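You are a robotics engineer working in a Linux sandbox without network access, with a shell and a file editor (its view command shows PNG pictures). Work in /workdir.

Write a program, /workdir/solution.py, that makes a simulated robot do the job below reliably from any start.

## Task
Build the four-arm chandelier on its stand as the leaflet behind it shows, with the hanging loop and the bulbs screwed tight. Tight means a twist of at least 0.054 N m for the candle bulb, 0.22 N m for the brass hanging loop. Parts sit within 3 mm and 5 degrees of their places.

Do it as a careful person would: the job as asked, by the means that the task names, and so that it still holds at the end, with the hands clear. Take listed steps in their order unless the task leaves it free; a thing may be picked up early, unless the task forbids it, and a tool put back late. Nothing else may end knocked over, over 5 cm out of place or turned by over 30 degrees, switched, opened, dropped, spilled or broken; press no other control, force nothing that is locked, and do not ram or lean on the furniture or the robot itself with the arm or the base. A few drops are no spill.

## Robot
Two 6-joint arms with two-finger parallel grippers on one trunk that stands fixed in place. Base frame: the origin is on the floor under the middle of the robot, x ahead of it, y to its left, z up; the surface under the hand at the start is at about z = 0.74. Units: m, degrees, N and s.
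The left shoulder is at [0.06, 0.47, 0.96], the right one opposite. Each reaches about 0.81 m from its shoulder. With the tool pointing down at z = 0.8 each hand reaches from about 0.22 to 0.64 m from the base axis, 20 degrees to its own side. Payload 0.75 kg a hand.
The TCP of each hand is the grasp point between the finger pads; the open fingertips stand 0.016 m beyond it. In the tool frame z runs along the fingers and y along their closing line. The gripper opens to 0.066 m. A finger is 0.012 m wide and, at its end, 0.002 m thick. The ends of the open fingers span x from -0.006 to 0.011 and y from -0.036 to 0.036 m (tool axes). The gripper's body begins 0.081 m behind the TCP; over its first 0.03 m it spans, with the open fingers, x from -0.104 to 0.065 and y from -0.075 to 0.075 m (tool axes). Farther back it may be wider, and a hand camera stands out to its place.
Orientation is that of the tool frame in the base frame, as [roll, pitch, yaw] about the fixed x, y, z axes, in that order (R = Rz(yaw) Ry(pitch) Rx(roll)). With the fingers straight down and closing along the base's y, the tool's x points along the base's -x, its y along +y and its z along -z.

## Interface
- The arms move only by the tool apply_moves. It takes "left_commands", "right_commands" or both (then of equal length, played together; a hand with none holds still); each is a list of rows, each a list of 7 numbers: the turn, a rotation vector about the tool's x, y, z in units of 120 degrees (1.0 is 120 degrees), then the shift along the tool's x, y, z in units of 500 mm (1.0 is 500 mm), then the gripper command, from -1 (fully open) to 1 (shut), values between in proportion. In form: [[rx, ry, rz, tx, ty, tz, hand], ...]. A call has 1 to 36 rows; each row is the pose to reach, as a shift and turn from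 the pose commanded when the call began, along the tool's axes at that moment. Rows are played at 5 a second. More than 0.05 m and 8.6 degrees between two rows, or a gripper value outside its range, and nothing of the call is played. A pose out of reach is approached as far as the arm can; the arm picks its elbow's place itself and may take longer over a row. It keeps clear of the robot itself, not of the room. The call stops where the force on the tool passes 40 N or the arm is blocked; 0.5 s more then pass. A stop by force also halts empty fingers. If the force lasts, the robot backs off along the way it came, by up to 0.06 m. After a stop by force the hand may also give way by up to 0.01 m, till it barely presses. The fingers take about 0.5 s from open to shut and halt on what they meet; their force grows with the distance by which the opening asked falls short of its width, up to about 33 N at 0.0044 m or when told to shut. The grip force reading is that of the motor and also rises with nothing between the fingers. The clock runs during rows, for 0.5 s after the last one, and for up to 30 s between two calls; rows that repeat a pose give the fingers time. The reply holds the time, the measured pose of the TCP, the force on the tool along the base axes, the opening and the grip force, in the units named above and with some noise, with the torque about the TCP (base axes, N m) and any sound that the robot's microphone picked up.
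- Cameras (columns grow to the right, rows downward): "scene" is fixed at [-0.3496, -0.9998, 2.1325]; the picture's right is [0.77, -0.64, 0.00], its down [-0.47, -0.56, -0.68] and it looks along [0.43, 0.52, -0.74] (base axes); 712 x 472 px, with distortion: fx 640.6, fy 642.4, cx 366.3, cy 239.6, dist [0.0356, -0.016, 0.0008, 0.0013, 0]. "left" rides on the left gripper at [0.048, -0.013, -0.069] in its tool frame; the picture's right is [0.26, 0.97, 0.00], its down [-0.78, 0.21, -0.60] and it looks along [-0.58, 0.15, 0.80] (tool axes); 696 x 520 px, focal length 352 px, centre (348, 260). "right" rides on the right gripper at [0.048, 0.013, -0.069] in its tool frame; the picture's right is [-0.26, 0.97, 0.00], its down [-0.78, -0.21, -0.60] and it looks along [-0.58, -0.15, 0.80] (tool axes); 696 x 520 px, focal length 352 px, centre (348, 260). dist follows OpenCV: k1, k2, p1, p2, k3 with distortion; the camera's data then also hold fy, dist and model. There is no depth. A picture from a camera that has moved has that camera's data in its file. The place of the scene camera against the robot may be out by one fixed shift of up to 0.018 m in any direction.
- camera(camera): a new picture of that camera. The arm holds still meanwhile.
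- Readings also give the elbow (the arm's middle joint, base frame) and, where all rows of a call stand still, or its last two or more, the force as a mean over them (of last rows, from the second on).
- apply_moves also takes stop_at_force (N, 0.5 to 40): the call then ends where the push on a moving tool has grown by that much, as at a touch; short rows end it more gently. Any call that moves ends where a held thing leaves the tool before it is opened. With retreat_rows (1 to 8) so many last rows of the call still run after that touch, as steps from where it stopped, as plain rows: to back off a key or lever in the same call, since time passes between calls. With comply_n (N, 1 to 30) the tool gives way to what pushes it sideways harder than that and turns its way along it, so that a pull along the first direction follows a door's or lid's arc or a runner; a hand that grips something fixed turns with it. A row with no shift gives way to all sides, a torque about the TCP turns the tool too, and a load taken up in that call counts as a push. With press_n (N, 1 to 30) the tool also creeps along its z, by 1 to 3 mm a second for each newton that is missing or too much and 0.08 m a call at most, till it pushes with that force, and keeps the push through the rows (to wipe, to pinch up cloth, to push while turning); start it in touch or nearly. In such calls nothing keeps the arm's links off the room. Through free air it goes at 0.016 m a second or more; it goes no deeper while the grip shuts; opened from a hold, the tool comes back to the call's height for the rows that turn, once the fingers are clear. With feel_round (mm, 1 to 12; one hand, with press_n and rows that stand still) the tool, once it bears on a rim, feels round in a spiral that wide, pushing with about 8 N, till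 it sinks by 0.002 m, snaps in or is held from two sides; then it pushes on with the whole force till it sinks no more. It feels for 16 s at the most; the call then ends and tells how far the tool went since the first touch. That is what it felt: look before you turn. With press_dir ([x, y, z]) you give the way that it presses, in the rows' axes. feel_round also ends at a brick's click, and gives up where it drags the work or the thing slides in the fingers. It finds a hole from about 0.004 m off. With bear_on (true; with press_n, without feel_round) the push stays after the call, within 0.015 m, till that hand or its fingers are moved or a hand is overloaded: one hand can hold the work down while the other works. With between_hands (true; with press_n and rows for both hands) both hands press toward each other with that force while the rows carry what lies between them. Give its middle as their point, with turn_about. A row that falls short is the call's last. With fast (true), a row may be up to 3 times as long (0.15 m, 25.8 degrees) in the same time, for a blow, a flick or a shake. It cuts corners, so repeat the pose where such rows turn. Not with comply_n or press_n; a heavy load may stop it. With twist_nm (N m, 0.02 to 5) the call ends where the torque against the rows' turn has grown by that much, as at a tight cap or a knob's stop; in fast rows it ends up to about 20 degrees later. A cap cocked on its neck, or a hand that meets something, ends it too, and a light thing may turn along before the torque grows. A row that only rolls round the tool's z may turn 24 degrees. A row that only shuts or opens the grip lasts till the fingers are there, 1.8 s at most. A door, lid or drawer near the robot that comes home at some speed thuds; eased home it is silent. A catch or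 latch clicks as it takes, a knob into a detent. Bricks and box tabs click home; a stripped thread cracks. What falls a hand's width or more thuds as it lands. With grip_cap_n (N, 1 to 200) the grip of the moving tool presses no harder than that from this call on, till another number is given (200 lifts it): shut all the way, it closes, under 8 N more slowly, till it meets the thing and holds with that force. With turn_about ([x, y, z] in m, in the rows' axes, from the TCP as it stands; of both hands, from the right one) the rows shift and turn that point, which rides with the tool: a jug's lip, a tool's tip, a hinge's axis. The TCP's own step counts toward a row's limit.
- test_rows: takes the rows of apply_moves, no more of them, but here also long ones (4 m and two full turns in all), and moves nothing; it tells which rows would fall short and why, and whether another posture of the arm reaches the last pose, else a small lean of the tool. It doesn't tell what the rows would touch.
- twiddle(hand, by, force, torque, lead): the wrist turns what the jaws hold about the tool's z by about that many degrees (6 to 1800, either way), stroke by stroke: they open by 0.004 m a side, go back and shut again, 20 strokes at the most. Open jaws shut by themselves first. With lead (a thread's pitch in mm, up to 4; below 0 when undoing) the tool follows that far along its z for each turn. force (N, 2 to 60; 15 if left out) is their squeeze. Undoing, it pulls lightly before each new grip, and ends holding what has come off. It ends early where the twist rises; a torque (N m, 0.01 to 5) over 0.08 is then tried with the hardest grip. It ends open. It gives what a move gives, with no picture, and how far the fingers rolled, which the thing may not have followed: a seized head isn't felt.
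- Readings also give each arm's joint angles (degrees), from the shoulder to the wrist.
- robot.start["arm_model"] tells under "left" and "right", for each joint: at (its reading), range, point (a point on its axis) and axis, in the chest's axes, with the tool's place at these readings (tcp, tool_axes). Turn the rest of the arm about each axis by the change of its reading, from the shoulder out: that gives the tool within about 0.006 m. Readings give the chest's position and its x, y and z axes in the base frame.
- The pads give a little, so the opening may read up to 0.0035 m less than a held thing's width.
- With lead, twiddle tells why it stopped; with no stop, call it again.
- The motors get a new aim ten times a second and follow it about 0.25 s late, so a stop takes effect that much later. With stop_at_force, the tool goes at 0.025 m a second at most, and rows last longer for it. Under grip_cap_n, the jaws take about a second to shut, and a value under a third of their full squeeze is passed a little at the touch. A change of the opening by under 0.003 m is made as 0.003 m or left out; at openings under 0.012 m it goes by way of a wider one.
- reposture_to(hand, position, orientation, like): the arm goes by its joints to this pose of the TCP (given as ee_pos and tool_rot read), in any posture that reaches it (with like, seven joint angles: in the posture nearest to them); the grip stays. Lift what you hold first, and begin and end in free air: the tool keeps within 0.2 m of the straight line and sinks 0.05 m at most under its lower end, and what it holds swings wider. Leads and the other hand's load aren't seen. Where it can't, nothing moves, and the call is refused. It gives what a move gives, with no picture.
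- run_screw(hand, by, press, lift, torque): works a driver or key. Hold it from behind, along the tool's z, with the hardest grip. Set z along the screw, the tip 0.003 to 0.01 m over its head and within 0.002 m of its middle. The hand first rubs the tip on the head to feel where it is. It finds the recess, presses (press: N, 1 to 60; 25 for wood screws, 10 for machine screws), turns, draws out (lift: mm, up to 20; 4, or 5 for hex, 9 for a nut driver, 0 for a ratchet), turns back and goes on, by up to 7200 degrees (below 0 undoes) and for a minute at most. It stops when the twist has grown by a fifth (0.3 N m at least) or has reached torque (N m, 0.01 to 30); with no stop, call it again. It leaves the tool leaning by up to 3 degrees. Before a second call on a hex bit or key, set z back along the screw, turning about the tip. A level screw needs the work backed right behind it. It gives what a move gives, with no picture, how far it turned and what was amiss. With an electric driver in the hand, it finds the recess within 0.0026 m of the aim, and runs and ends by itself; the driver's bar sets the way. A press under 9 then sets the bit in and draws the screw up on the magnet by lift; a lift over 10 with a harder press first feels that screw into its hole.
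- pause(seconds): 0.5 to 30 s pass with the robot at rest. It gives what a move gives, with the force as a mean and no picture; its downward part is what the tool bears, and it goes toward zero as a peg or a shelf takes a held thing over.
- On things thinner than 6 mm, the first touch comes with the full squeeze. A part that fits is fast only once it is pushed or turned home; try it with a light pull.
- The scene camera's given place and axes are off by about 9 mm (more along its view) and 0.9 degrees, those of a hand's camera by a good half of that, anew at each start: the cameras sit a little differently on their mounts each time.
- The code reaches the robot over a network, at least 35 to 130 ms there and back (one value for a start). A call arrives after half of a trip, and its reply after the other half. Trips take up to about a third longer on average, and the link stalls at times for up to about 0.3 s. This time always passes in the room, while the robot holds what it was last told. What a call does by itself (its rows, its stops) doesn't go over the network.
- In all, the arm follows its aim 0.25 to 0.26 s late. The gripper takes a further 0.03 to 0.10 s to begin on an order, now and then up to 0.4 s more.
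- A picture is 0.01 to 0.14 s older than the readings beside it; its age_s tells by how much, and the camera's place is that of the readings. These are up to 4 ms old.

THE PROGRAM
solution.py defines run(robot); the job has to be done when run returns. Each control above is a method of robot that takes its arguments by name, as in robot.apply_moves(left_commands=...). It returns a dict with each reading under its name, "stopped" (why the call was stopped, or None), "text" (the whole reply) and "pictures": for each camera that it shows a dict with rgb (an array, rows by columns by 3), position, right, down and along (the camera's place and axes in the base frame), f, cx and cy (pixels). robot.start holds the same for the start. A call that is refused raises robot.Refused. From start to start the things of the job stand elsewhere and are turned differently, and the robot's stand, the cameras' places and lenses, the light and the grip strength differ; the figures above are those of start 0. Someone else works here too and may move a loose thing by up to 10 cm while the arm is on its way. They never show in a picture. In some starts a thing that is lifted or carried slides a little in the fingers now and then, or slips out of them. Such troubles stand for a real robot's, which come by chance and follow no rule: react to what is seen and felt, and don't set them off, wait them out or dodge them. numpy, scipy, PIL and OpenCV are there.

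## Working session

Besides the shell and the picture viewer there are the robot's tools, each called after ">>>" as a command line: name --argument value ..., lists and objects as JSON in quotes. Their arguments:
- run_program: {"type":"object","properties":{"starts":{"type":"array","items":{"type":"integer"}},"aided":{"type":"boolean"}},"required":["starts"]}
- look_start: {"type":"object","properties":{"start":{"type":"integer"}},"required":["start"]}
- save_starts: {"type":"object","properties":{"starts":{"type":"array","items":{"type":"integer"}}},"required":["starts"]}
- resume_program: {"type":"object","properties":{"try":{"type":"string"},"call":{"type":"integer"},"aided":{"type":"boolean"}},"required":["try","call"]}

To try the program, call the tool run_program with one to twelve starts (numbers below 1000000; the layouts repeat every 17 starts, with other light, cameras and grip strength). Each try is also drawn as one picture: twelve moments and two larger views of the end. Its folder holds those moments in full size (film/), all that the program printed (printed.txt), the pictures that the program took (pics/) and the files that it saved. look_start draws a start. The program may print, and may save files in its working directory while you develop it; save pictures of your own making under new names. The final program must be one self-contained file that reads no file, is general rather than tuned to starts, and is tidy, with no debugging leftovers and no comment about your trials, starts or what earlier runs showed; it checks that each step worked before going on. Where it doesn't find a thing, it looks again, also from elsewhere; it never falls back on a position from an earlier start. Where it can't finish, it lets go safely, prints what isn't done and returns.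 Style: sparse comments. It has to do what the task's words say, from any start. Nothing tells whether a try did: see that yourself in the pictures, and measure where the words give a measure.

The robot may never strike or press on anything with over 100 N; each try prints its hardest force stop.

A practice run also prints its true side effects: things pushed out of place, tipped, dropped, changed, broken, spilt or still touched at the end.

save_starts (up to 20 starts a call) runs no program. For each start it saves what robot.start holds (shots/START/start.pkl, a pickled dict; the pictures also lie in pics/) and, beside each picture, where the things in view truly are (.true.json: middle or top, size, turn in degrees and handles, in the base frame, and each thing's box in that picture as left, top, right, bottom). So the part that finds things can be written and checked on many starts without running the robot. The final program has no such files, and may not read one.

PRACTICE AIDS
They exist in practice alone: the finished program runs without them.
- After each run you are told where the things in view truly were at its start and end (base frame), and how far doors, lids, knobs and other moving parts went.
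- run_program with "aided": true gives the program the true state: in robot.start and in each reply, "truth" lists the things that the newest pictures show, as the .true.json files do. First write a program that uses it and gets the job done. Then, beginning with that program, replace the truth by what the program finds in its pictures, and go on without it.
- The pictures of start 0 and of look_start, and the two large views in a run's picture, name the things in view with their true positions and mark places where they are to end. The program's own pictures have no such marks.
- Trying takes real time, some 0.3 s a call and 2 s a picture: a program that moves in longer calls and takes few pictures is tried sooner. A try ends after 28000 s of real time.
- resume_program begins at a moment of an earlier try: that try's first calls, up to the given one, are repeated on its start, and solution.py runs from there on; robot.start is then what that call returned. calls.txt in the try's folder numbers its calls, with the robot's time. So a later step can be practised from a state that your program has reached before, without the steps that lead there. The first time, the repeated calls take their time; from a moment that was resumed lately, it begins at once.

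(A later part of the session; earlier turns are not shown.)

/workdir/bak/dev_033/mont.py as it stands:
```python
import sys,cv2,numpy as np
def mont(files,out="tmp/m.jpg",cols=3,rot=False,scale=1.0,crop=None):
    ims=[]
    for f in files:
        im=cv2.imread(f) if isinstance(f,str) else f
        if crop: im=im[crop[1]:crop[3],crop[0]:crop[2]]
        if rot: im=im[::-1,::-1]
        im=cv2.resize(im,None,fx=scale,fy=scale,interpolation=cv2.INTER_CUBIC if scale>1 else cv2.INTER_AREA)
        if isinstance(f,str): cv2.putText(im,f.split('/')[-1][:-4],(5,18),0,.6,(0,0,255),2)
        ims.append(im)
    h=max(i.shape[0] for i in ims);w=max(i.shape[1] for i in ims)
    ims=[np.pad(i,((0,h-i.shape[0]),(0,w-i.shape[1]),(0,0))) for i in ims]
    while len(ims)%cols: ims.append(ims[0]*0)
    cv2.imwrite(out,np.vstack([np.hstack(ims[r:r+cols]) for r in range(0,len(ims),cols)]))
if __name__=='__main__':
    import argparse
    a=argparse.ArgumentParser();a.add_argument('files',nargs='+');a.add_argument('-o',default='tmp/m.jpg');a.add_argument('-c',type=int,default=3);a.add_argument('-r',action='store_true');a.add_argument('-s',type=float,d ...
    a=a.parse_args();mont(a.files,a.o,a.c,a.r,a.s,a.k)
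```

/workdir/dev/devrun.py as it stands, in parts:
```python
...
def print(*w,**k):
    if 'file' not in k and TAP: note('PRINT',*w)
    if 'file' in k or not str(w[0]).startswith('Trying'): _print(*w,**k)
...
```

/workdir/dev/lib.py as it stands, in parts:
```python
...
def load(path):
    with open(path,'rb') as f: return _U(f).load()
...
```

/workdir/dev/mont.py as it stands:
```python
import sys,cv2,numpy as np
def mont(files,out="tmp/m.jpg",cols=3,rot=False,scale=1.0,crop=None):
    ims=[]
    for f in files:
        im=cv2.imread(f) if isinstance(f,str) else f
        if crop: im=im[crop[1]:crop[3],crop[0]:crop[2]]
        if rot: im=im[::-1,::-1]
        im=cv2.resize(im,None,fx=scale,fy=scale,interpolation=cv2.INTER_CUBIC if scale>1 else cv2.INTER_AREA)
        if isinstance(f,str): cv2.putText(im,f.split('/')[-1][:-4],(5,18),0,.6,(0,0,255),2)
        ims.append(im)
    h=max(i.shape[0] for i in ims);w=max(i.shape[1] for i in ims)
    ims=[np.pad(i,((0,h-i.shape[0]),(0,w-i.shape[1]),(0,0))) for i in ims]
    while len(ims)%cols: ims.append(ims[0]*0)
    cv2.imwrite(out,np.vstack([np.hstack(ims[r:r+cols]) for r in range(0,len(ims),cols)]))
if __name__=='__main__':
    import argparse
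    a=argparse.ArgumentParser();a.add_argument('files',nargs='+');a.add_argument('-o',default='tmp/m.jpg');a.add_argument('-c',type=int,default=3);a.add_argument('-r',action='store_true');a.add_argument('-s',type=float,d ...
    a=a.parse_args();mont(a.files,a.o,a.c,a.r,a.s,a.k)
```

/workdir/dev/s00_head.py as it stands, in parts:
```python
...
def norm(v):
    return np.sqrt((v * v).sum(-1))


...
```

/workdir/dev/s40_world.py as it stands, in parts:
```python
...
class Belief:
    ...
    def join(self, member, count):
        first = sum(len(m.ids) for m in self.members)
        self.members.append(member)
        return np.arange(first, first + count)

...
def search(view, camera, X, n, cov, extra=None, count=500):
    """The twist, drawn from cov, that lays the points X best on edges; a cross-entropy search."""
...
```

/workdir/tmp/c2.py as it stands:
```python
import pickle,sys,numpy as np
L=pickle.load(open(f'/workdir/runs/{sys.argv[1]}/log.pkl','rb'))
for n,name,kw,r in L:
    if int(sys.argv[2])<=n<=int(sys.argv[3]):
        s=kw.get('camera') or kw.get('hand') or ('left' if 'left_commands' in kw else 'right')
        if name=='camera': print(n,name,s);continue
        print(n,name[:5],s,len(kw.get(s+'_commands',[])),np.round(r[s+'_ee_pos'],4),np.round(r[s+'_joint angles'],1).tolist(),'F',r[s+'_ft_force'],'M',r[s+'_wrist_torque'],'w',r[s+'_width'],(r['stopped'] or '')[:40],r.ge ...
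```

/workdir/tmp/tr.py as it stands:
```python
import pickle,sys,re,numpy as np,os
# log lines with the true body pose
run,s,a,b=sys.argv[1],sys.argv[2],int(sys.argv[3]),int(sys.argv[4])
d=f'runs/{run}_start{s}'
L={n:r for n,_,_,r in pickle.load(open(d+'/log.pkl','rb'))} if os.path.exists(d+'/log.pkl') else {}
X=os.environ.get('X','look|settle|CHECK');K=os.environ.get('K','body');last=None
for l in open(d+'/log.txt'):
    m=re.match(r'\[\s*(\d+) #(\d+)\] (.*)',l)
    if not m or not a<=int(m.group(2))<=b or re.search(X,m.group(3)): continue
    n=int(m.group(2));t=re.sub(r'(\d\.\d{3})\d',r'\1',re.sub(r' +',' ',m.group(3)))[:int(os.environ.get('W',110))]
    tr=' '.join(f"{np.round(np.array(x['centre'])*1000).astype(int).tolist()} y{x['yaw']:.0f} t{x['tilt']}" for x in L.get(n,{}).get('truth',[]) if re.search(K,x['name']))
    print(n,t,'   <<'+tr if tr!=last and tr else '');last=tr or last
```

```bash
cd /workdir; K='zzz' W=150 X='zzzz' python tmp/tr.py 033 213 216 295
```

```text
216  look 216 right fin0.99 fin0.96 tra0.75 bod0.86 arm0.69 arm0.71 arm0.83 arm0.67 pla0.87 bal0.96 bea0.90 loo0.88 pan0.71 sle0.41 
216 swung [ 0.416 -0.223 0.752] -8.779 
216 locate 0.834 
216 CHECKPOINT mount arm 1 
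216 plan arm left cost 1.604 take 1.004 grip 101 meet 
219  look 219 left tra0.24 arm0.79 arm0.83 
219 grasp arm support 0.789 moved [ 0.1 0.8 -0. 0. 0. 0. ] 
221  settle [-0.757 -0.613 -0.569] q [ 0.04 0.05 0.21 0.27 -0.02 -0.05] 
222 shut 0.001 width 0.007 for 0.007 
224  look 224 left tra0.58 arm0.13 arm0.83 pla0.44 
224  look 224 left tra0.58 arm0.72 arm0.83 pla0.44 
224 watch arm 0.716 [ -9.9 0.3 -6.1 -0.8 -20.1 -0.2] 
224 CHECKPOINT mount arm 1 
224 deliver arm left 0.600 meet 
224 meet 0.361 [0.38 0.089 0.827] 3.288 
226  look 226 left tra0.83 bod0.65 arm0.09 bal0.89 
226  look 226 left tra0.83 bod0.65 arm0.02 bal0.89 
226  look 226 left tra0.83 bod0.65 arm0.09 bal0.89 
226 watch arm 0.094 [-0. -0. 0. 0. -0. 0.] 
226 set down arm 1.312 
228 PRINT Trying again: the arm slipped out of the fingers. 
228 CHECKPOINT mount arm 1 
228 plan arm left cost 1.597 take 0.997 grip 80 meet 
230  look 230 left tra0.40 arm0.71 arm0.46 pla0.66 loo0.86 
230 grasp arm support 0.706 moved [ 0.4 -1.5 0. 0. 0. 0.5] 
232  settle [0.78 0.997 1.148] q [-0.19 0.03 -0.07 0.33 0.22 -0.02] 
233  settle [-0.31 1.405 0.176] q [-0.17 0.03 -0.04 -0.08 0.26 0. ] 
234 shut 0.001 width 0.006 for 0.007 
236  look 236 left tra0.51 arm0.77 arm0.65 pla0.60 bal0.72 loo0.91 
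236 watch arm 0.765 [-1. 0.5 -2. 0.9 2. 0.9] 
236 CHECKPOINT mount arm 1 
236 deliver arm left 0.600 meet 
236 meet 0.239 [0.368 0.109 0.804] 1.748 
238  look 238 left tra0.61 bod0.76 arm0.77 pla0.94 bal0.53 pan0.66 sle0.35 
238 watch arm 0.773 [ 0. -0.3 -0.7 0.2 0.6 -0.4] 
238 plan arm right cost 0.006 take 0.006 grip 19 fit 
240  look 240 right tra0.44 arm0.71 pla0.95 bal0.86 pan0.85 
240 grasp arm support 0.709 moved [ 0. 2.5 1.7 -1.1 0.7 -0.1] 
243  settle [ 0.231 -0.295 0.305] q [-0.01 -0.02 -0.02 -0.07 0.08 0.03] 
244 shut 0.000 width 0.018 for 0.018 
248  look 248 right tra0.50 arm0.84 pla0.91 
248 watch arm 0.835 [ 0.1 0.4 -0.5 -0.3 -0.2 0.3] 
248 CHECKPOINT mount arm 1 
248 deliver arm right 0.000 fit 
250  look 250 right bod0.80 arm0.84 
250 watch arm 0.840 [ 0. -0. 0.3 0. 0.2 0.1] 
250 locate 0.300 
250  look 250 right bod0.80 arm0.84 bal0.71 
252  look 252 right bod0.87 arm0.83 
252 watch arm 0.834 [-0. 0. 0. 0. 0. 0.] 
252 locate 0.300 
252  look 252 right bod0.88 arm0.82 
253  settle [0.357 0.13 0.332] q [ 0.1 -0.11 0.15 -0.16 -0.13 -0.17] 
254  settle [0.283 0.921 1.534] q [ 0.18 -0.07 -0.17 -0.16 0.14 -0.17] 
255  settle [0.522 1.339 3.049] q [ 0.18 -0.28 -0.15 -0.12 0.1 -0.17] 
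256  settle [-0.904 -0.669 -4.017] q [-0.03 0.26 0.37 0.05 -0.36 0.13] 
257  settle [ 0.848 -0.851 0.749] q [-0.1 0.23 -0.49 -0.05 0.5 -0.15] 
258  settle [-0.191 1.124 0.948] q [-0.07 0.13 -0.47 0.36 0.38 -0.18] 
259  settle [ 0.415 -0.254 3.846] q [-0.07 -0.08 -0.59 0.07 0.76 -0.21] 
260 probe arm 0 miss 0.003 depth 0.005 off [0. 0.001] w 0.000 
261  look 261 right bod0.81 arm0.81 
261 sunk arm 0.807 depth 0.003 droop -0.949 off [-0. 0.001] w 0.000 
263  look 263 right bod0.81 arm0.81 
263 sunk arm 0.806 depth 0.011 droop -0.822 off [0. 0.001] w 0.000 
265  look 265 right bod0.84 arm0.84 
265 sunk arm 0.839 depth 0.019 droop -0.909 off [0. 0.001] w 0.000 
267  look 267 right bod0.93 arm0.85 
267 sunk arm 0.845 depth 0.023 droop -1.087 off [ 0. -0.] w 0.000 
268 down arm height -0.002 drop 0 
271  look 271 right bod0.86 arm0.82 bal0.85 
271 rests arm 0.820 [ 0.1 -0.3 -1.3 -0.8 -0.3 -0.6] 
271 locate 0.820 
271 CHECKPOINT mount arm 2 
271 plan arm left cost 2.806 take 1.307 grip 107 meet 
274  look 274 left tra0.46 bod0.00 arm0.64 
274 grasp arm support 0.641 moved [-2. 0.2 -0. -0. -0.1 0.3] 
277  settle [0.315 0.633 2.73 ] q [-0.04 -0.15 -0.31 -0.23 0.38 0. ] 
278  settle [1.373 0.468 0.445] q [ 0.01 0.01 -0.22 -0.2 -0.2 -0.11] 
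279  settle [-1.516 0.581 -3.181] q [-0. 0.34 -0.18 -0.31 0.33 0.11] 
280  settle [-0.711 -0.082 -1.845] q [-0.02 0.41 -0.42 0.01 0.39 -0.17] 
281  settle [ 1.543 -0.664 2.689] q [-0. -0.3 0.22 0.39 -0.39 -0.41] 
282  settle [-0.102 0.795 2.971] q [-0.03 -0.53 0.39 -0.22 -0.01 -0.43] 
283  settle [-0.042 1.8 2.9 ] q [-0.03 -0.47 0.08 -0.7 0.19 -0.33] 
284 shut 0.003 width 0.007 for 0.007 
285 STOP apply_moves {} stopped in row 5 (left hand): the force on the tool passed its limit at 40 N (the readings are from after the stop); the commanded 
288 PRINT Trying again: the arm is stuck. 
288 CHECKPOINT mount arm 2 
295  look 291 left fin0.99 fin0.84 tra0.66 pla0.72 bal0.77 bea0.54 
295  look 293 left fin0.99 fin0.97 tra0.63 bod0.66 arm0.63 arm0.82 pla0.90 bal0.76 pan0.67 bul0.89 
295  look 295 left fin0.96 fin0.97 tra0.57 pla0.93 bea0.74 
295 MISSING arm 
295 MISSING arm 
```

```bash
cd /workdir; cat > tmp/arms.py <<'E'
import pickle,sys,re,numpy as np
run,s,K,a,b=sys.argv[1],sys.argv[2],sys.argv[3],int(sys.argv[4]),int(sys.argv[5])
L=pickle.load(open(f'runs/{run}_start{s}/log.pkl','rb'))
seen=[]
for n,_,_,r in L:
    if n>b: break
    new=[]
    for x in r.get('truth',[]):
        if re.search(K,x['name']):
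            c=np.array(x['centre'])*1000
            if not any(np.linalg.norm(c-p)<2.5 for p in seen):
                seen.append(c);new.append(f"{x['name'][:8]}{np.round(c).astype(int).tolist()} y{x['yaw']:.0f} t{x['tilt']}")
    if new and n>=a: print(n,' '.join(new))
E
python tmp/arms.py 033 213 arm 0 330; python tmp/c2.py 033_start213 283 288; ls runs/033_start213 | head -5;ls runs/033_start213/v_2[2-9]*
```

```text
1 curved b[426, 263, 793] y-89 t1 curved b[510, 241, 793] y115 t1 curved b[576, 264, 793] y-89 t1 curved b[650, 265, 793] y-89 t1
39 curved b[513, 241, 820] y115 t2
41 curved b[499, 262, 826] y-90 t1
43 curved b[500, 265, 817] y-90 t2
45 curved b[500, 264, 812] y-90 t2
46 curved b[500, 264, 802] y-90 t1
48 curved b[500, 264, 793] y-90 t2
172 curved b[428, 263, 820] y-89 t2
174 curved b[330, 18, 839] y-122 t2
183 curved b[331, 17, 836] y-122 t3
185 curved b[500, -209, 895] y4 t0
187 curved b[501, -208, 890] y3 t2
189 curved b[501, -208, 882] y3 t2
190 curved b[502, -208, 887] y3 t2
195 curved b[501, -208, 873] y3 t1
197 curved b[501, -208, 862] y3 t1
199 curved b[501, -208, 856] y3 t0
210 curved b[500, -236, 856] y-11 t1
222 curved b[503, 264, 793] y-89 t4
223 curved b[501, 263, 798] y-91 t18
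225 curved b[379, 66, 826] y-108 t63
227 curved b[387, 119, 820] y-40 t90
228 curved b[313, 164, 66] y138 t101
229 curved b[584, 405, 9] y-10 t97
235 curved b[576, 265, 821] y-90 t3
237 curved b[362, 69, 840] y-111 t1
245 curved b[360, 68, 838] y-111 t1
249 curved b[435, -145, 900] y81 t0
251 curved b[437, -145, 889] y82 t2
253 curved b[436, -145, 883] y82 t2
255 curved b[436, -146, 880] y81 t2
260 curved b[436, -146, 876] y82 t1
262 curved b[436, -146, 868] y82 t1
264 curved b[436, -146, 861] y82 t1
266 curved b[436, -146, 857] y81 t1
285 curved b[648, 268, 798] y-90 t6
286 curved b[654, 266, 801] y-87 t3
283 apply left 2 [0.655  0.2991 0.8139] [2.0, 64.5, 0.0, 43.0, 51.5, 73.6, -101.3] F [-3.9, -0.3, 2.6] M [0.15, -0.15, 0.07] w 0.0182  
284 apply left 2 [0.655  0.299  0.8139] [1.9, 64.6, 0.0, 43.1, 51.9, 73.5, -101.5] F [17.4, 0.2, 1.9] M [0.09, 0.21, -0.26] w 0.0072  
285 apply left 6 [0.6531 0.3021 0.8176] [1.8, 63.8, 0.0, 43.6, 51.1, 74.1, -100.5] F [-16.5, -1.8, -1.5] M [-0.02, 0.19, -0.11] w 0.0072 stopped in row 5 (left hand): the force  
286 apply left 2 [0.6582 0.3    0.8232] [1.9, 64.0, 0.0, 42.4, 51.5, 73.7, -101.7] F [-27.3, 2.3, 0.6] M [0.1, 0.07, -0.02] w 0.0072  
287 apply left 4 [0.6596 0.2996 0.8263] [1.9, 64.0, 0.0, 41.9, 51.7, 73.9, -102.0] F [14.9, -1.2, -7.3] M [0.08, -0.06, 0.01] w 0.0184  
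288 apply left 5 [0.6606 0.3346 0.8766] [-1.6, 59.0, 0.0, 42.3, 51.0, 78.6, -102.6] F [18.0, -0.8, -6.1] M [-0.07, -0.27, 0.32] w 0.0184  
b_103.pkl
b_105.pkl
b_107.pkl
b_109.pkl
b_11.pkl
runs/033_start213/v_22.jpg
runs/033_start213/v_224.jpg
runs/033_start213/v_226.jpg
runs/033_start213/v_230.jpg
runs/033_start213/v_236.jpg
runs/033_start213/v_238.jpg
runs/033_start213/v_24.jpg
runs/033_start213/v_240.jpg
runs/033_start213/v_248.jpg
runs/033_start213/v_250.jpg
runs/033_start213/v_252.jpg
runs/033_start213/v_26.jpg
runs/033_start213/v_261.jpg
runs/033_start213/v_263.jpg
runs/033_start213/v_265.jpg
runs/033_start213/v_267.jpg
runs/033_start213/v_271.jpg
runs/033_start213/v_274.jpg
runs/033_start213/v_28.jpg
runs/033_start213/v_291.jpg
runs/033_start213/v_293.jpg
runs/033_start213/v_295.jpg
runs/033_start213/v_297.jpg
runs/033_start213/v_299.jpg
```

```bash
cd /workdir; cat dev/s70_plan.py dev/s60_hand.py
```

```text
# ---------------------------------------------------------------- planning

SPARE, LIFT, HOVER = 10 * MM, 28 * MM, 20 * MM
SOCKET = np.array([91.1 * MM, 0, 0])
SCREWS = {"loop": 1.5 * MM, "bulb": 2.8 * MM}
# The point gripped, the turns about z and tilts of the tool, how far beyond the TCP the point lies, the width,
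# and the slant of a bent tube there.
SITES = {
    "body": [((0, 0, 113), (0,), range(-60, 61, 15), 10, 9.8)],
    "arm": [((91.1, 0, 62), (60, 90, 120, 240, 270, 300), range(-90, 91, 15), 4, 18.4),
            ((7, 0, 38), (0, 180), range(-90, 91, 15), 7, 7.6), ((20, 0, 48), (0, 180), range(-90, 91, 15), 5, 7.6),
            ((0, 0, 12), (90, 270), (-105, -90, -75, 75, 90, 105), 11, 18),
            ((91.1, 0, 64), (90, 270), (-90, -75, -60, -45, 45, 60, 75, 90), 10, 18.4),
            ((39, 0, 33.3), (90, 270), (-120, -105, -90, -75, 75, 90, 105, 120), 11, 7.6, -29)],
    "plate": [((0, 0, 6.4), (0,), range(-45, 46, 15), 11, 52.8), ((0, 0, 3), (0,), range(135, 226, 15), 11, 52.8)],
    "baluster": [((0, 0, 20), (0,), range(-165, 181, 15), 4, 45.8)],
    "bead": [((0, 0, 15), (0,), range(-90, 91, 15), 6, 33.7)],
    "loop": [((0, 0, 40), (0,), range(-60, 61, 15), 3, 7.2), ((0, 0, 32.3), (90,), range(-105, 106, 15), 11, 36.8),
             ((0, 0, 7), (0, 45, 90, 135), range(-90, 91, 15), 10, 26.2)],
    "pan": [((0, 0, 9), (0,), range(-60, 61, 15), 10, 54), ((0, 0, 8.5), (0,), range(135, 226, 15), 11, 54)],
    "sleeve": [((0, 0, 27), (0,), range(-90, 91, 15), 7, 27.1), ((0, 0, 19), (0,), (-75, -60, -45, 45, 60, 75), 10, 27.1),
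               ((0, 0, 35), (0,), range(-75, 76, 15), 10, 27.1)],
    "bulb": [((0, 0, 53), (0,), range(-105, 106, 15), 3, 35.6), ((0, 0, 9), (0,), range(90, 271, 15), 10, 13.2)],
}


def site_grips(kind, point, yaws, tilts, depth, width, slant=0):
    for yaw, tilt in product(yaws, tilts):
        higher = 2.2 * abs(np.sin(2 * tilt * DEG)) * np.sign(90 - tilt) * (kind in ("plate", "pan"))
        aside = 0 if kind in SCREWS and tilt == 0 else 3.2
        T = pose((point + UP * higher) * MM, ry(slant) @ rz(yaw) @ ry(tilt) @ DOWN)
        yield T @ pose((-aside * MM, 0, -depth * MM)), width * MM


@lru_cache(None)
def grips(kind):
    """Poses of the tool in the part's frame, and the part's width at each."""
    return tuple(np.array(column) for column in zip(*[grip for site in SITES[kind] for grip in site_grips(kind, *site)]))


@lru_cache(None)
def twins(kind):
    """The turns that leave a part as it was."""
    turns = pose(R=rz(np.arange(0, 360, {"arm": 360, "loop": 180}.get(kind, 15))))
    if kind in ("sleeve", "bead"):
        return np.vstack([turns, turns @ pose(UP * SHAPES[kind].high[2], DOWN)])
    return turns


def levelled(kind, T):
    """A round part's pose, turned about its axis till its y is level."""
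    return T if kind in ("arm", "loop") else T @ pose(R=rz(heading(T[2, :2])))


def unease(kind, holds):
    """How ill holds suit the fitting of a part."""
    tilt = lean(holds @ pose(R=DOWN))
    if kind in ("sleeve", "bead"):
        tilt = np.minimum(tilt, 180 - tilt)
    tip = apply(holds, np.array([[0, 0, 6 * MM]]))[:, 0]
    if kind == "arm":
        across = np.abs(holds[:, 1, 1])
        return np.where((norm(tip[:, :2] - SOCKET[:2]) < 0.012) & (tilt < 35), (tilt / 30) ** 2 + 2 * across ** 2, np.inf)
    if kind in SCREWS:
        flat = kind == "bulb" or (np.abs(holds[:, 1, 1]) > 0.9) & (tip[:, 2] > 0.025)
        return np.where((tilt < 20) & flat, (tilt / 10) ** 2, np.inf)
    return np.where(tilt < 95, (tilt / 45) ** 2, np.inf)


def gape(kind, width):
    """How wide the fingers stand open round a part; the body's stem comes between them before it is seen from near."""
    return np.minimum(width + SPARE * (4 if kind == "body" else 1), OPEN)


def backed(T, distance):
    return T @ pose((0, 0, -distance))


def spun(T, point, angle):
    """T turned about the upright through a point."""
    return pose(point) @ pose(R=rz(angle)) @ pose(-point) @ T


class Place:
    """Where a part comes to rest in the frame of a thing, and how far above that its guide begins."""

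    def __init__(self, parent, T, entry=0.0, final=False):
        self.parent, self.T, self.entry, self.final = parent, T, entry, final

    def pose(self):
        return self.parent.pose() @ self.T

    def tool(self, load, height, pitch=0.0):
        """The pose of the tool that holds its load so high above the place."""
        return shifted(self.pose() @ pose(R=ry(-pitch)), UP * height) @ inv(load.value)

    def height(self, part):
        return part.pose()[2, 3] - self.pose()[2, 3]


class Room:
    """What a hand has to keep clear of. It may come close to the ground and to the snug things."""

    def __init__(self, world, hand, without=(), snug=None, ghosts=(), partner=False):
        self.hand, self.items, self.floor = hand, [], snug is not None
        for thing in world.obstacles(hand.load, *without):
            self.add(thing.shape.solids, thing.pose(), self.floor and (thing in snug or thing is world.tray))
        for kind, T in ghosts:
            self.add(SHAPES[kind].solids, T)
        self.add(FURNITURE, np.eye(4))
        if world.leaflet is not None:
            self.add([LEAFLET], world.leaflet)
        if partner:
            other = hand.partner
            X, radii = other.balls(other.q, other.width)
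            back, width, arm = inv(other.pose()), other.width, X[-4:]
            self.items.append((lambda Y: np.minimum(gripper_distance(apply(back, Y), width),
                                                    norm(Y[:, None] - arm).min(1) - 0.05) - 4 * MM,
                               X.min(0) - 0.05, X.max(0) + 0.05, False))

    def add(self, solids, T, snug=False):
        for solid in solids:
            if not getattr(solid, "flat", False):
                corners = apply(T, solid.corners)
                self.items.append((placed(solid, T), corners.min(0), corners.max(0), snug))

    def gap(self, X, radii):
        """For each set of balls, the least distance to anything, up to 25 mm."""
        shape, radii = X.shape[:-1], np.broadcast_to(radii, X.shape[:-1]).ravel()
        X = X.reshape(-1, 3)
        low, high = (np.ascontiguousarray(X.T) + sign * (radii + 0.025) for sign in (-1, 1))
        gaps = np.minimum(X[:, 2] - radii - TABLE, 0.025)
        if self.floor:
            gaps[gaps > 0] = 0.025
        for distance, a, b, snug in self.items:
            k = np.flatnonzero((high[1] > a[1]) & (low[1] < b[1]) & (low[2] < b[2]) & (high[0] > a[0]) & (low[0] < b[0]))
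            if len(k):
                d = distance(X[k]) - radii[k]
                gaps[k] = np.minimum(gaps[k], np.where(snug & (d > 0), 1, d))
        return gaps.reshape(shape).min(-1)

    def effort(self, stages, width, cost=0.0, collide=True):
        """Adds to cost how awkward and how tight it is to take the tool through the stages."""
        joints = [self.hand.joints_for(T) for T in stages]
        cost = cost + np.max([strain(q) for q in joints], axis=0)
        cost = cost + sum(4 * (np.abs(joints[0] - q).max(-1) < 12) for q in self.hand.shunned)
        width, tight = np.broadcast_to(np.minimum(width, OPEN), cost.shape), np.zeros(cost.shape)
        for q in joints if collide else []:
            left = np.isfinite(cost + tight)
            for k in np.array_split(np.flatnonzero(left), left.sum() // 600 + 1):
                gap = self.gap(*self.hand.balls(q.reshape(-1, 6)[k], width.ravel()[k]))
                tight.flat[k] = np.maximum(tight.flat[k], np.where(gap > 0, 2 * (1 - ramp(gap, 0, 0.012)) ** 2, np.inf))
        return cost + tight

    def takes(self, kind, holds, widths, T, collide=True):
        """Costs and poses of the tool for picking a part up, by hold and by twin."""
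        G = T[..., None, None, :, :] @ twins(kind) @ holds[:, None]
        slope = lean(G @ pose(R=DOWN))
        cost = np.where(slope < 80, (slope / 60) ** 2, np.inf) + 3 * G[..., 2, 1] ** 2
        cost += 6 * (np.abs(G[..., 2, 1]) > 0.4) * (kind == "arm")
        stages = [G, backed(G, 0.022), backed(G, 0.045), shifted(G, UP * LIFT)]
        return self.effort(stages, gape(kind, widths[:, None]), cost, collide), G

    def puts(self, kind, holds, widths, places, collide=True):
        """Costs of putting a part down by hold and by way, and the ways as (place, twin, drop)."""
        turns = twins("pan" if kind == "loop" and lean(places[0].T) < 5 else kind)
        falls = kind not in ("arm", *SCREWS)
        ways = [(place, turn, drop) for place in places for turn in turns
                for drop in ((0, 0.012, 0.024) if falls and place.entry > 0.03 else (0,))]
        rests = {place: place.pose() for place in places}
        T = np.array([shifted(rests[place] @ turn, UP * drop) for place, turn, drop in ways])
        rise, drops = np.array([(place.entry + HOVER - drop, drop) for place, _, drop in ways]).T
        P = shifted(T, UP * 2.5 * MM * (not places[0].entry)) @ holds[:, None]
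        stages = [P, backed(P, 0.025), shifted(P, UP * rise[:, None] / 2), shifted(P, UP * rise[:, None])]
        cost = 30 * drops + np.where(lean(P @ pose(R=DOWN)) < 95, 0, np.inf)
        if places[0].final:
            cost = cost + unease(kind, holds)[:, None]
            if kind in SCREWS:
                stages += [spun(P, T[:, :3, 3], -angle) for angle in range(30, 241, 30)]
        return self.effort(stages, gape(kind, widths[:, None]), cost, collide), ways

    def route(self, goal):
        """Joint angles along a curve to the goal that keeps its distance from everything, or None."""
        hand, rng, t = self.hand, np.random.default_rng(0), np.linspace(0, 1, 41)[:, None]
        start, width, best = hand.q, hand.width if hand.load else max(hand.width, hand.asked), (np.inf, None)
        straight = start + (goal - start) * t * t * (3 - 2 * t)
        low, high = np.minimum(JOINTS[0], start), np.maximum(JOINTS[1], start)
        for size in (0, 6, 12, 20, 30, 42, 20, 30):
            bends = rng.normal(size=(2, 14 if size else 1, 1, 6)) * [0.45, 0.45, 0.6, 0.4, 0.5, 0.4] + [0, -1, 0.5, 0, 0.4, 0]
            paths = np.clip(straight + size * 3 * t * (1 - t) * ((1 - t) * bends[0] + t * bends[1]), low, high)
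            X, radii = hand.balls(paths, width, hand.load)
            gaps = self.gap(X, radii)
            gone = np.cumsum(norm(np.diff(X, axis=1, prepend=X[:, :1]))[..., :8].mean(-1), axis=1)
            wanted = np.minimum(gaps[:, :1] - MM + 0.15 * gone, gaps[:, -1:] - MM + 0.15 * (gone[:, -1:] - gone))
            short = (np.minimum(wanted, 0.02) - gaps).max(1).clip(0)
            touches = gaps.min(1) < np.minimum(gaps[:, [0, -1]].min(1), 4 * MM) - MM
            cost = np.where(touches, np.inf, gone[:, -1] + 60 * short)
            best = min(best, (cost.min(), paths[cost.argmin()]), key=lambda entry: entry[0])
            if np.isfinite(cost.min()) and short[cost.argmin()] == 0:
                break
        return None if best[1] is None else paced(hand, best[1])


def paced(hand, path):
    """The path in rows that start and end gently."""
    T = hand.pose(path)
    turns = norm(turn_vector(T[1:, :3, :3] @ T[:-1, :3, :3].swapaxes(1, 2))) / DEG
    rows = np.max([norm(np.diff(T[:, :3, 3], axis=0)) / (0.03 if hand.load else 0.04), turns / 7.5,
                   np.abs(np.diff(path, axis=0)).max(1) / 8], axis=0)
    marks = np.r_[0, np.cumsum(rows + 1e-6)]
    count = int(marks[-1]) + 3
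    paces = np.minimum(np.minimum(np.arange(1, count + 1), np.arange(count, 0, -1)) / 2.5, 1)
    return np.transpose([np.interp(np.cumsum(paces) / paces.sum() * marks[-1], marks, q) for q in path.T])


def passes(kind, holds, widths, wanted):
    """Costs of taking a part out of the other hand by its hold, by grip and by twin, and the grips."""
    takers, spans = grips(kind)
    G = twins(kind) @ takers[:, None]
    costs = np.full((len(holds), *G.shape[:2]), np.inf)
    k = np.flatnonzero(np.isfinite(wanted))
    X = np.concatenate([apply(backed(G[k], back), opened(gape(kind, spans[k, None]))) for back in (0, 0.025)], -2)
    for cost, hold, width in zip(costs, holds, widths):
        gap = (gripper_distance(apply(inv(hold), X), width + SPARE) - np.tile(RADII, 2)).min(-1)
        cost[k] = wanted[k, None] + np.where(gap > 4 * MM, 3 * (1 - ramp(gap, 0, 0.03)) ** 2, np.inf)
    return costs, G


# ---------------------------------------------------------------- moving a hand

class Trouble(Exception):
    """A step did not go as it should."""


class Hopeless(Exception):
    """The job cannot be finished."""


def floats(values):
    return np.asarray(values, float).tolist()


def gripper_balls():
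    """Balls (x, y, z, radius) round the shut gripper, and the side to which each goes as it opens."""
    balls = []
    for back, count in ((1, 4), (4.5, 4), (9, 4), (15, 3), (23, 3), (34, 3), (48, 3), (65, 3), (84, 3)):
        half, margin = min(1.3 + 0.41 * back, 24) / 2, 0.4 + 0.04 * back
        front = min(8.3 + 0.21 * back + 0.5 * max(back - 35, 0), 30)
        for x, side in product(np.linspace(half - min(1.5 + 0.33 * back, 26), front - half, count), (1, -1)):
            balls.append((x, side * (half + margin - 0.4), 16 - back, half + margin, side))
    balls += [(x, y, -95, 16, 0) for x in (-21, 0, 21) for y in range(-63, 64, 21)]
    balls += [(55, y, -80, 30, 0) for y in (-15, 15)] + [(x, 0, -130, 34, 0) for x in (-80, -40)]
    balls += [(0, 0, z, 46, 0) for z in (-135, -168, -200)]
    balls = np.array(balls)
    return balls[:, :3] * MM, balls[:, 3] * MM, balls[:, 4]


BALLS, RADII, SIDES = gripper_balls()


def opened(width):
    return BALLS + np.multiply.outer(width, np.outer(SIDES, [0, 0.5, 0]))


def gripper_distance(X, width):
    bulk = (norm(X - centre) - radius for centre, radius in zip(BALLS[SIDES == 0], RADII[SIDES == 0]))
    return reduce(np.minimum, bulk, np.maximum(finger_distance(X, width), -0.1 - X[..., 2]))


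class Hand(Limb):
    """Keeps track of the way in which each joint leans on its friction, and of how its aim has drifted."""
    GIVE = np.array([0.04, 0.08, 0.1, 0.03, 0.03, 0.05])

    def __init__(self, robot, belief, side):
        super().__init__(belief, side)
        self.robot, self.asked, self.cast, self.looks = robot, OPEN, np.zeros(2), 0
        self.load, self.load_width, self.gape, self.tries, self.partner = None, 0.0, OPEN, 0, None
        self.way, self.drift, self.shunned = np.zeros(6), np.zeros(6), []
        self.take(robot.start)
        self.command, self.exact = forward(side, self.q + friction(self.q)[0]), False

    def take(self, reply):
        R = Rotation.from_euler("xyz", reply[self.side + "_tool_rot"], degrees=True).as_matrix()
        self.q = inverse(self.side, pose(reply[self.side + "_ee_pos"], R))
        self.width, self.text = reply[self.side + "_width"], reply["text"]
        self.twist = -np.dot(reply[self.side + "_wrist_torque"], R[:, 2])
        return reply

    def anchor(self):
        """Makes the commanded pose known again; for free air."""
        q = self.q + friction(self.q)[0]
        T = forward(self.side, q)
        angles = Rotation.from_matrix(T[:3, :3]).as_euler("xyz", degrees=True)
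        try:
            self.take(self.robot.reposture_to(hand=self.side, position=floats(T[:3, 3]), orientation=floats(angles),
                                              like=floats(np.insert(q, 2, 0))))
        except self.robot.Refused:
            return
        self.command, self.exact, self.way = T, True, np.zeros(6)

    def play(self, poses, **options):
        """Commands a series of poses; False if the robot stopped before their end."""
        steps = []
        for last, T in zip([self.command] + poses, poses):
            span = twist_between(last, T)
            rolls = np.allclose(last[:3, 2:], T[:3, 2:])
            count = int(max(norm(span[:3]) / 0.048, norm(span[3:]) / DEG / (23.5 if rolls else 8.3))) + 1
            steps += [nudged(last, span * (k + 1) / count) for k in range(count)]
        while steps:
            rows = [floats([*turn_vector(T[:3, :3]) / DEG / 120, *T[:3, 3] / 0.5, 1 - 2 * self.asked / OPEN])
                    for T in inv(self.command) @ steps[:36]]
            reply = self.take(self.robot.apply_moves(**{self.side + "_commands": rows}, **options))
            self.command, steps = steps[:36][-1], steps[36:]
            if reply["stopped"] or "as far as the arm can" in reply["text"]:
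                offset = 0 if "now the measured one" in reply["text"] else friction(self.q)[0]
                self.command, self.exact = forward(self.side, self.q + offset), False
                return False
        return True

    def follow(self, path, learn=True, **options):
        """Runs through joint angles so that the joints, not their commands, arrive."""
        commands = []
        for previous, q in zip([self.q, *path], path):
            self.way = np.clip(self.way + (q - previous) / self.GIVE, -1, 1)
            self.drift = self.drift * np.exp(-norm(q - previous) / 15)
            sag, drag = friction(q)
            commands.append(forward(self.side, q + sag + self.way * drag + self.drift))
        done = self.play(commands + commands[-1:], **options)
        if done and learn:
            self.drift += 0.7 * np.clip(path[-1] - self.q, -0.6, 0.6)
        return done

    def slide(self, T, step=0.008, **options):
        start = self.pose()
        span = twist_between(start, T)
        count = int(max(norm(span[:3]) / step, norm(span[3:]) / DEG / 4)) + 1
        return self.follow([self.joints_for(nudged(start, span * (k + 1) / count)) for k in range(count)], **options)

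    def settle(self, T, tolerance, step=0.008, tip=np.zeros(3), way=UP):
        """Brings a point of the tool to where it is at T; the wrist, with its low friction, trims it across the way."""
        if self.joints_for(T)[2] < JOINTS[0, 2] - 1:
            raise Trouble("the place is out of reach")
        across, done = np.eye(3) - np.outer(way, way), self.slide(T, step)
        for attempt in range(7):
            if not done:
                self.shunned.append(self.joints_for(T))
                raise Trouble("the hand was stopped")
            now = apply(self.pose(), tip)
            miss = apply(T, tip) - now
            level = abs(miss @ way) < (1.5 + 0.3 * attempt) * MM
            note("     settle", miss * 1000, "q", self.joints_for(T) - self.q + 0j)
            if attempt == 6 or level and norm(miss @ across) < tolerance:
                return norm(miss)
            if level and norm(miss @ across) < 3 * MM:
                slopes = np.array([apply(self.pose(self.q + d), tip) - now for d in np.eye(6)[3:5]]) @ across
                trim = np.linalg.solve(slopes @ slopes.T + (0.7 * MM) ** 2 * np.eye(2), slopes @ miss)
                done = self.follow([self.q + np.r_[0, 0, 0, trim, 0]])
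            else:
                done = self.slide(T, step)

    def roll(self, angle, step=23.0, rest=0, **options):
        """Turns the last joint alone."""
        count, command = int(abs(angle) / step) + 1, self.command
        before = self.q[5]
        done = self.play([command @ pose(R=rz(angle * min((k + 1) / count, 1))) for k in range(count + rest)], **options)
        if not done and "now the measured one" not in self.text:
            self.command = command @ pose(R=rz(MIRROR[self.side] * (self.q[5] - before)))
        return done

    def jaws(self, width, **options):
        self.asked = float(np.clip(width, 0, OPEN))
        self.play([self.command] * 2, **options)

    def look(self):
        data = self.robot.camera(camera=self.side)["pictures"][self.side]
        axes = Rotation.from_matrix(np.array([data["right"], data["down"], data["along"]]).T).as_matrix()
        camera, self.looks = pose(data["position"], axes), self.looks + 1
        self.mount = nudged(self.mount, twist_between(self.mount, inv(forward(self.side, self.q)) @ camera) / self.looks)
        return View(self, data, inverse(self.side, camera @ inv(self.mount)))

    def balls(self, q, width, load=None):
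        """Centres and radii of balls round the gripper, the forearm and a load."""
        T, joint = self.pose(q), elbow(self.side, q)[..., None, :]
        X = apply(T, opened(width))
        forearm = joint + (X[..., -1:, :] - joint) * np.linspace(0.2, 0.8, 4)[:, None]
        studs = apply(T, apply(load.value, load.shape.studs) if load else np.zeros((0, 3)))
        return np.concatenate([X, forearm, studs], -2), np.r_[RADII, [0.046] * 4, [2 * MM] * studs.shape[-2]]
```

```bash
cd /workdir; python dev/mont.py runs/033_start213/v_219.jpg runs/033_start213/v_224.jpg runs/033_start213/v_226.jpg runs/033_start213/v_274.jpg -c 2 -s 0.9; python tmp/c2.py 033_start213 220 229; cat dev/s00_head.py | sed -n 1,200p | grep -n "TABLE\|TRAY" ; grep -n "FURNITURE\|def tray_edge" -A6 dev/s15_parts.py dev/s40_world.py | head -60
```

```text
220 apply left 4 [0.5113 0.3314 0.7986] [-4.7, 44.8, 0.0, 97.0, 71.0, 67.7, 43.2] F [-12.1, 0.0, 5.9] M [-0.18, 0.13, -0.22] w 0.0184  
221 apply left 3 [0.5128 0.324  0.7965] [-3.6, 45.1, 0.0, 96.8, 71.8, 67.0, 43.2] F [-11.8, 0.6, 6.3] M [-0.19, 0.12, -0.27] w 0.0184  
222 apply left 2 [0.5128 0.3235 0.7962] [-3.6, 45.1, 0.0, 96.8, 71.8, 66.9, 43.2] F [-4.5, 4.4, 5.8] M [-0.04, 0.1, -0.17] w 0.0072  
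223 apply left 6 [0.512  0.3223 0.8258] [-3.5, 40.8, 0.0, 98.0, 70.8, 68.0, 46.3] F [11.3, -1.1, -9.0] M [0.26, -0.15, 0.33] w 0.0072  
224 camera left
225 apply left 12 [0.4037 0.1    0.8753] [24.5, 42.6, 0.0, 95.4, 85.6, 77.4, 40.9] F [-10.5, 5.2, 4.6] M [0.24, -0.11, 0.07] w 0.007  
226 camera left
227 apply left 33 [0.3751 0.1215 0.8685] [63.0, 38.1, 0.0, 79.7, -38.5, 80.9, -58.1] F [1.2, -2.3, 4.0] M [-0.18, 0.11, -0.05] w 0.003  
228 apply left 2 [0.3749 0.1231 0.8668] [63.0, 38.1, 0.0, 80.0, -38.7, 80.9, -58.1] F [2.6, -4.5, 3.1] M [0.18, 0.13, 0.23] w 0.018  
229 apply left 21 [0.5853 0.3594 0.827 ] [-7.3, 52.1, 0.0, 74.0, 65.4, 76.1, -124.0] F [4.2, -0.2, 4.5] M [-0.14, 0.19, -0.32] w 0.018  
dev/s15_parts.py:54:FURNITURE = [Box((-300, -617, 700), (185, 617, 850), step=500), Box((-300, -1100, 700), (275, -655, 1300), step=500)]
dev/s15_parts.py-55-TABLE, TRAY = 0.740, 0.752
dev/s15_parts.py-56-COUNTS = {"body": 1, "arm": 4, "plate": 1, "baluster": 1, "bead": 1, "loop": 1, "pan": 4, "sleeve": 4, "bulb": 4}
dev/s15_parts.py-57-SYMMETRY = {"body": 90, "arm": 360, "loop": 180}
dev/s15_parts.py-58-PAINT = {"body": "body", "arm": "arm", "plate": "brass", "baluster": "teal", "bead": "amber", "loop": "brass",
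dev/s15_parts.py-59-         "pan": "brass", "sleeve": "ivory", "bulb": "white"}
dev/s15_parts.py-60-CORE = {"body": (0, 0, 70), "arm": (91.1, 0, 55), "plate": (12, 0, 8), "baluster": (0, 0, 22), "bead": (0, 0, 15),
--
dev/s40_world.py:273:    def tray_edge(self, X):
dev/s40_world.py-274-        """How far points lie within the tray's nearest edge, and the way out over it."""
dev/s40_world.py-275-        local = apply(inv(self.tray.pose()), X)[..., :2]
dev/s40_world.py-276-        depth = self.tray.shape.high[:2] - np.abs(local)
dev/s40_world.py-277-        return depth.min(-1), (np.sign(local) * (depth == depth.min(-1)[..., None])) @ self.tray.pose()[:3, :2].T
dev/s40_world.py-278-
dev/s40_world.py-279-    def ground(self, X):
```

View /workdir/tmp/m.jpg

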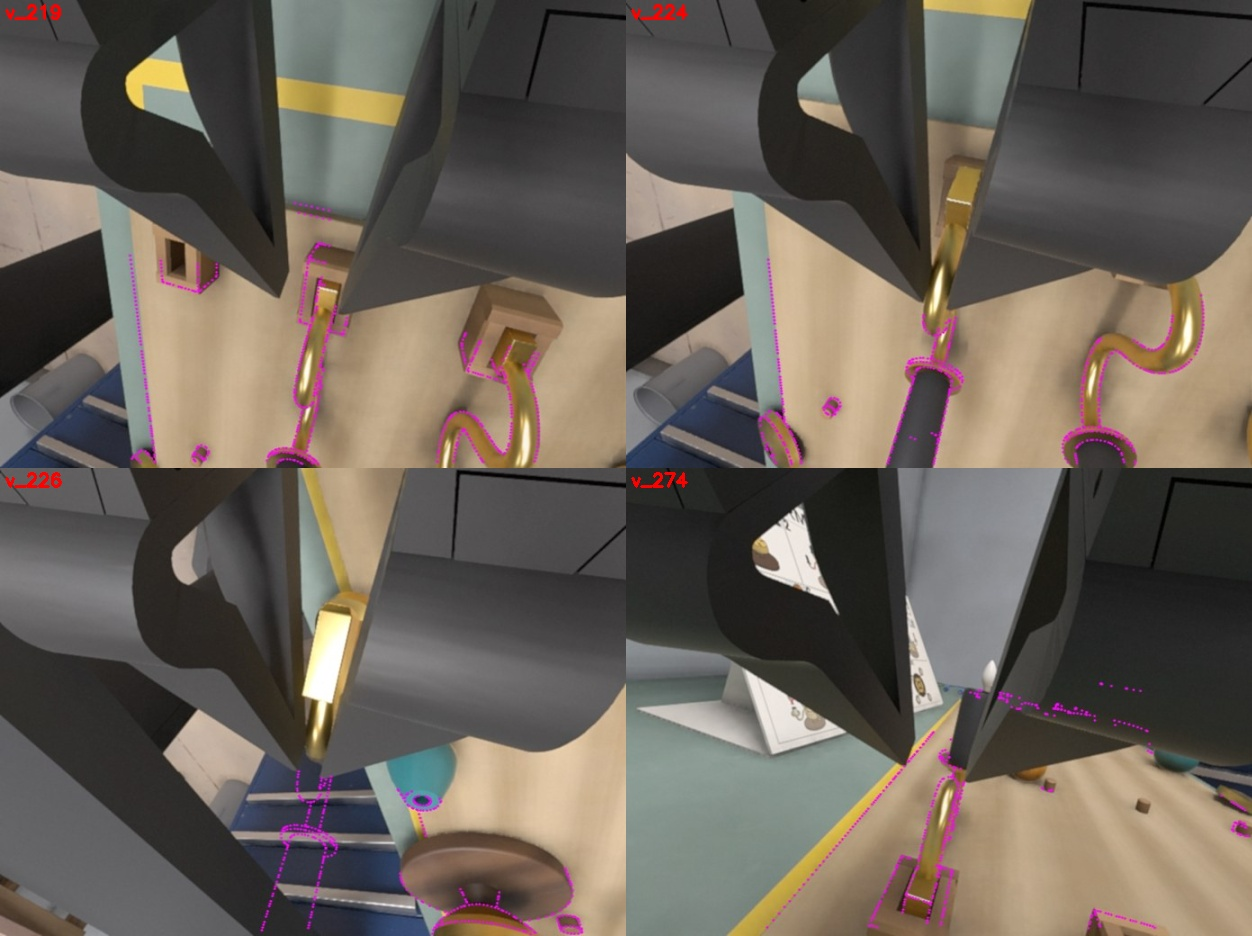

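```bash
cd /workdir; ls runs/033_start213/ | grep -v "^[bv]_\|^cp_"; ls runs/033_start213/film; sed -n 1,64p dev/s15_parts.py
```

```text
calls.txt
film
film.png
log.pkl
log.pks
log.txt
pics
printed.txt
solution.py
00_0s.png
01_40s.png
02_90s.png
03_144s.png
04_192s.png
05_274s.png
06_341s.png
07_479s.png
08_611s.png
09_906s.png
10_1061s.png
11_1198s.png


# ---------------------------------------------------------------- the parts, in mm, each standing on z = 0

def chain(*corners):
    return list(zip(corners, corners[1:]))


def post(radius, height, at):
    return Lathe(*chain((0, 0), (radius, 0), (radius, height), (0, height)), at=at)


def bush(inner, outer, height, at=(0, 0, 0)):
    return Lathe(*chain((inner, 0), (outer, 0), (outer, height), (inner, height), (inner, 0)), at=at)


COLUMNS = (-112.5, -37.5, 37.5, 112.5)
SHAPES = {
    "tray": Shape(
        Box((-159, -390, -12), (159, 390, 0), step=3),
        *[Box((x - 10.5, 343, 0), (x + 10.5, 377, 17)) for x in COLUMNS],
        *[post(4.6, 7, (x, 185, 0)) for x in COLUMNS],
        *[post(9.4, 10.2, (x, -265, 0)) for x in COLUMNS],
        *[bush(7.6, 18, 14.5, (x, -335.3, 0)) for x in COLUMNS]),
    "body": Shape(
        Lathe(*chain((0, 0), (76, 0), (76, 14)), [(76, 14), (75, 16.7), (72.5, 17.7)],
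              *chain((72.5, 17.7), (17.4, 17.7), (11, 35.5)), [(11, 35.5), (30, 45.5), (46.1, 62.7)],
              *chain((46.1, 62.7), (46.1, 87.3), (4.9, 87.3), (4.9, 191), (3, 193), (0, 193)), hidden=(0, 3, 4, 7, 8)),
        *[Box((20, -4.05, 87.3), (38.1, 4.05, 87.3), yaw, hollow=True) for yaw in (0, 90, 180, 270)]),
    "arm": Shape(
        Box((-9, -4.2, 0), (9, 4.2, 23.3)),
        Tube([(3.9, 22), (4.5, 30.1), (8, 40.1), (20.6, 48.4), (32.4, 42.8), (41, 29.9), (48.6, 14.8),
              (63.1, 4.2), (78.5, 6), (89.6, 18), (91.1, 37)], 3.8),
        Lathe(*chain((0, 36.5), (14.2, 36.5), (14.2, 38.4), (9.2, 38.4), (9.2, 80), (8.2, 83.4), (7.5, 83.4),
                     (7.5, 65), (0, 65)), at=(91.1, 0, 0), hidden=(3, 4, 7))),
    "plate": Shape(Lathe(*chain((5.3, 0), (26.4, 0), (26.4, 7.5)), [(26.4, 7.5), (16, 10.3), (5.3, 12)],
                         [(5.3, 12), (5.3, 0)])),
    "baluster": Shape(Lathe([(5, 0), (9, 0)], [(9, 0), (17.4, 7), (22.8, 18), (21.2, 29), (15.3, 42), (10.4, 52)],
                            *chain((10.4, 52), (5, 52), (5, 0)))),
    "bead": Shape(Lathe([(5, 0), (8.2, 0)], [(8.2, 0), (14.1, 6), (16.85, 15), (14.1, 24), (8.2, 30)],
                        *chain((8.2, 30), (5, 30), (5, 0)), hidden=(0, 1))),
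    "loop": Shape(
        Lathe(*chain((0, 0), (13.1, 0), (13.1, 13)), [(13.1, 13), (8.9, 16.7), (0, 18)], hidden=(1,)),
        Tube([(14.8 * np.sin(a), 32.3 - 14.8 * np.cos(a)) for a in np.linspace(0, 2 * np.pi, 13)], 3.6)),
    "pan": Shape(Lathe(*chain((10, 0), (14.1, 0), (27, 6.4), (27, 15), (25.4, 15), (25.4, 6.6), (10, 1.8), (10, 0)),
                       hidden=(0,))),
    "sleeve": Shape(bush(10.1, 13.55, 40)),
    "bulb": Shape(Lathe(*chain((0, 0), (6.6, 0), (6.6, 18.4), (7.9, 18.4)),
                        [(7.9, 18.4), (11.4, 29), (16.3, 41), (17.8, 54), (15.6, 68), (11, 81), (5.3, 91), (0, 96.8)],
                        hidden=(1,))),
}
FINGERTIP = Shape(Wedge((-8.7, 12.9, 1.55, 10.1, -6), (-1.5, 8.3, -0.25, 1.25, 15.8)))
LEAFLET = Box((0, -210, 0), (100, 210, 295), step=50)
FURNITURE = [Box((-300, -617, 700), (185, 617, 850), step=500), Box((-300, -1100, 700), (275, -655, 1300), step=500)]
TABLE, TRAY = 0.740, 0.752
COUNTS = {"body": 1, "arm": 4, "plate": 1, "baluster": 1, "bead": 1, "loop": 1, "pan": 4, "sleeve": 4, "bulb": 4}
SYMMETRY = {"body": 90, "arm": 360, "loop": 180}
PAINT = {"body": "body", "arm": "arm", "plate": "brass", "baluster": "teal", "bead": "amber", "loop": "brass",
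         "pan": "brass", "sleeve": "ivory", "bulb": "white"}
CORE = {"body": (0, 0, 70), "arm": (91.1, 0, 55), "plate": (12, 0, 8), "baluster": (0, 0, 22), "bead": (0, 0, 15),
        "loop": (0, 0, 9), "pan": (18, 0, 7), "sleeve": (0, 0, 20), "bulb": (0, 0, 55)}
RIVALS = {"pan": "plate", "plate": "pan"}
LYING = {"body": [], "arm": [rx(90), rx(-90)], "plate": [rx(180)], "baluster": [rx(90)], "bead": [rx(90)],
         "loop": [rx(100)], "pan": [rx(180)], "sleeve": [rx(90)], "bulb": [rx(80)]}
```

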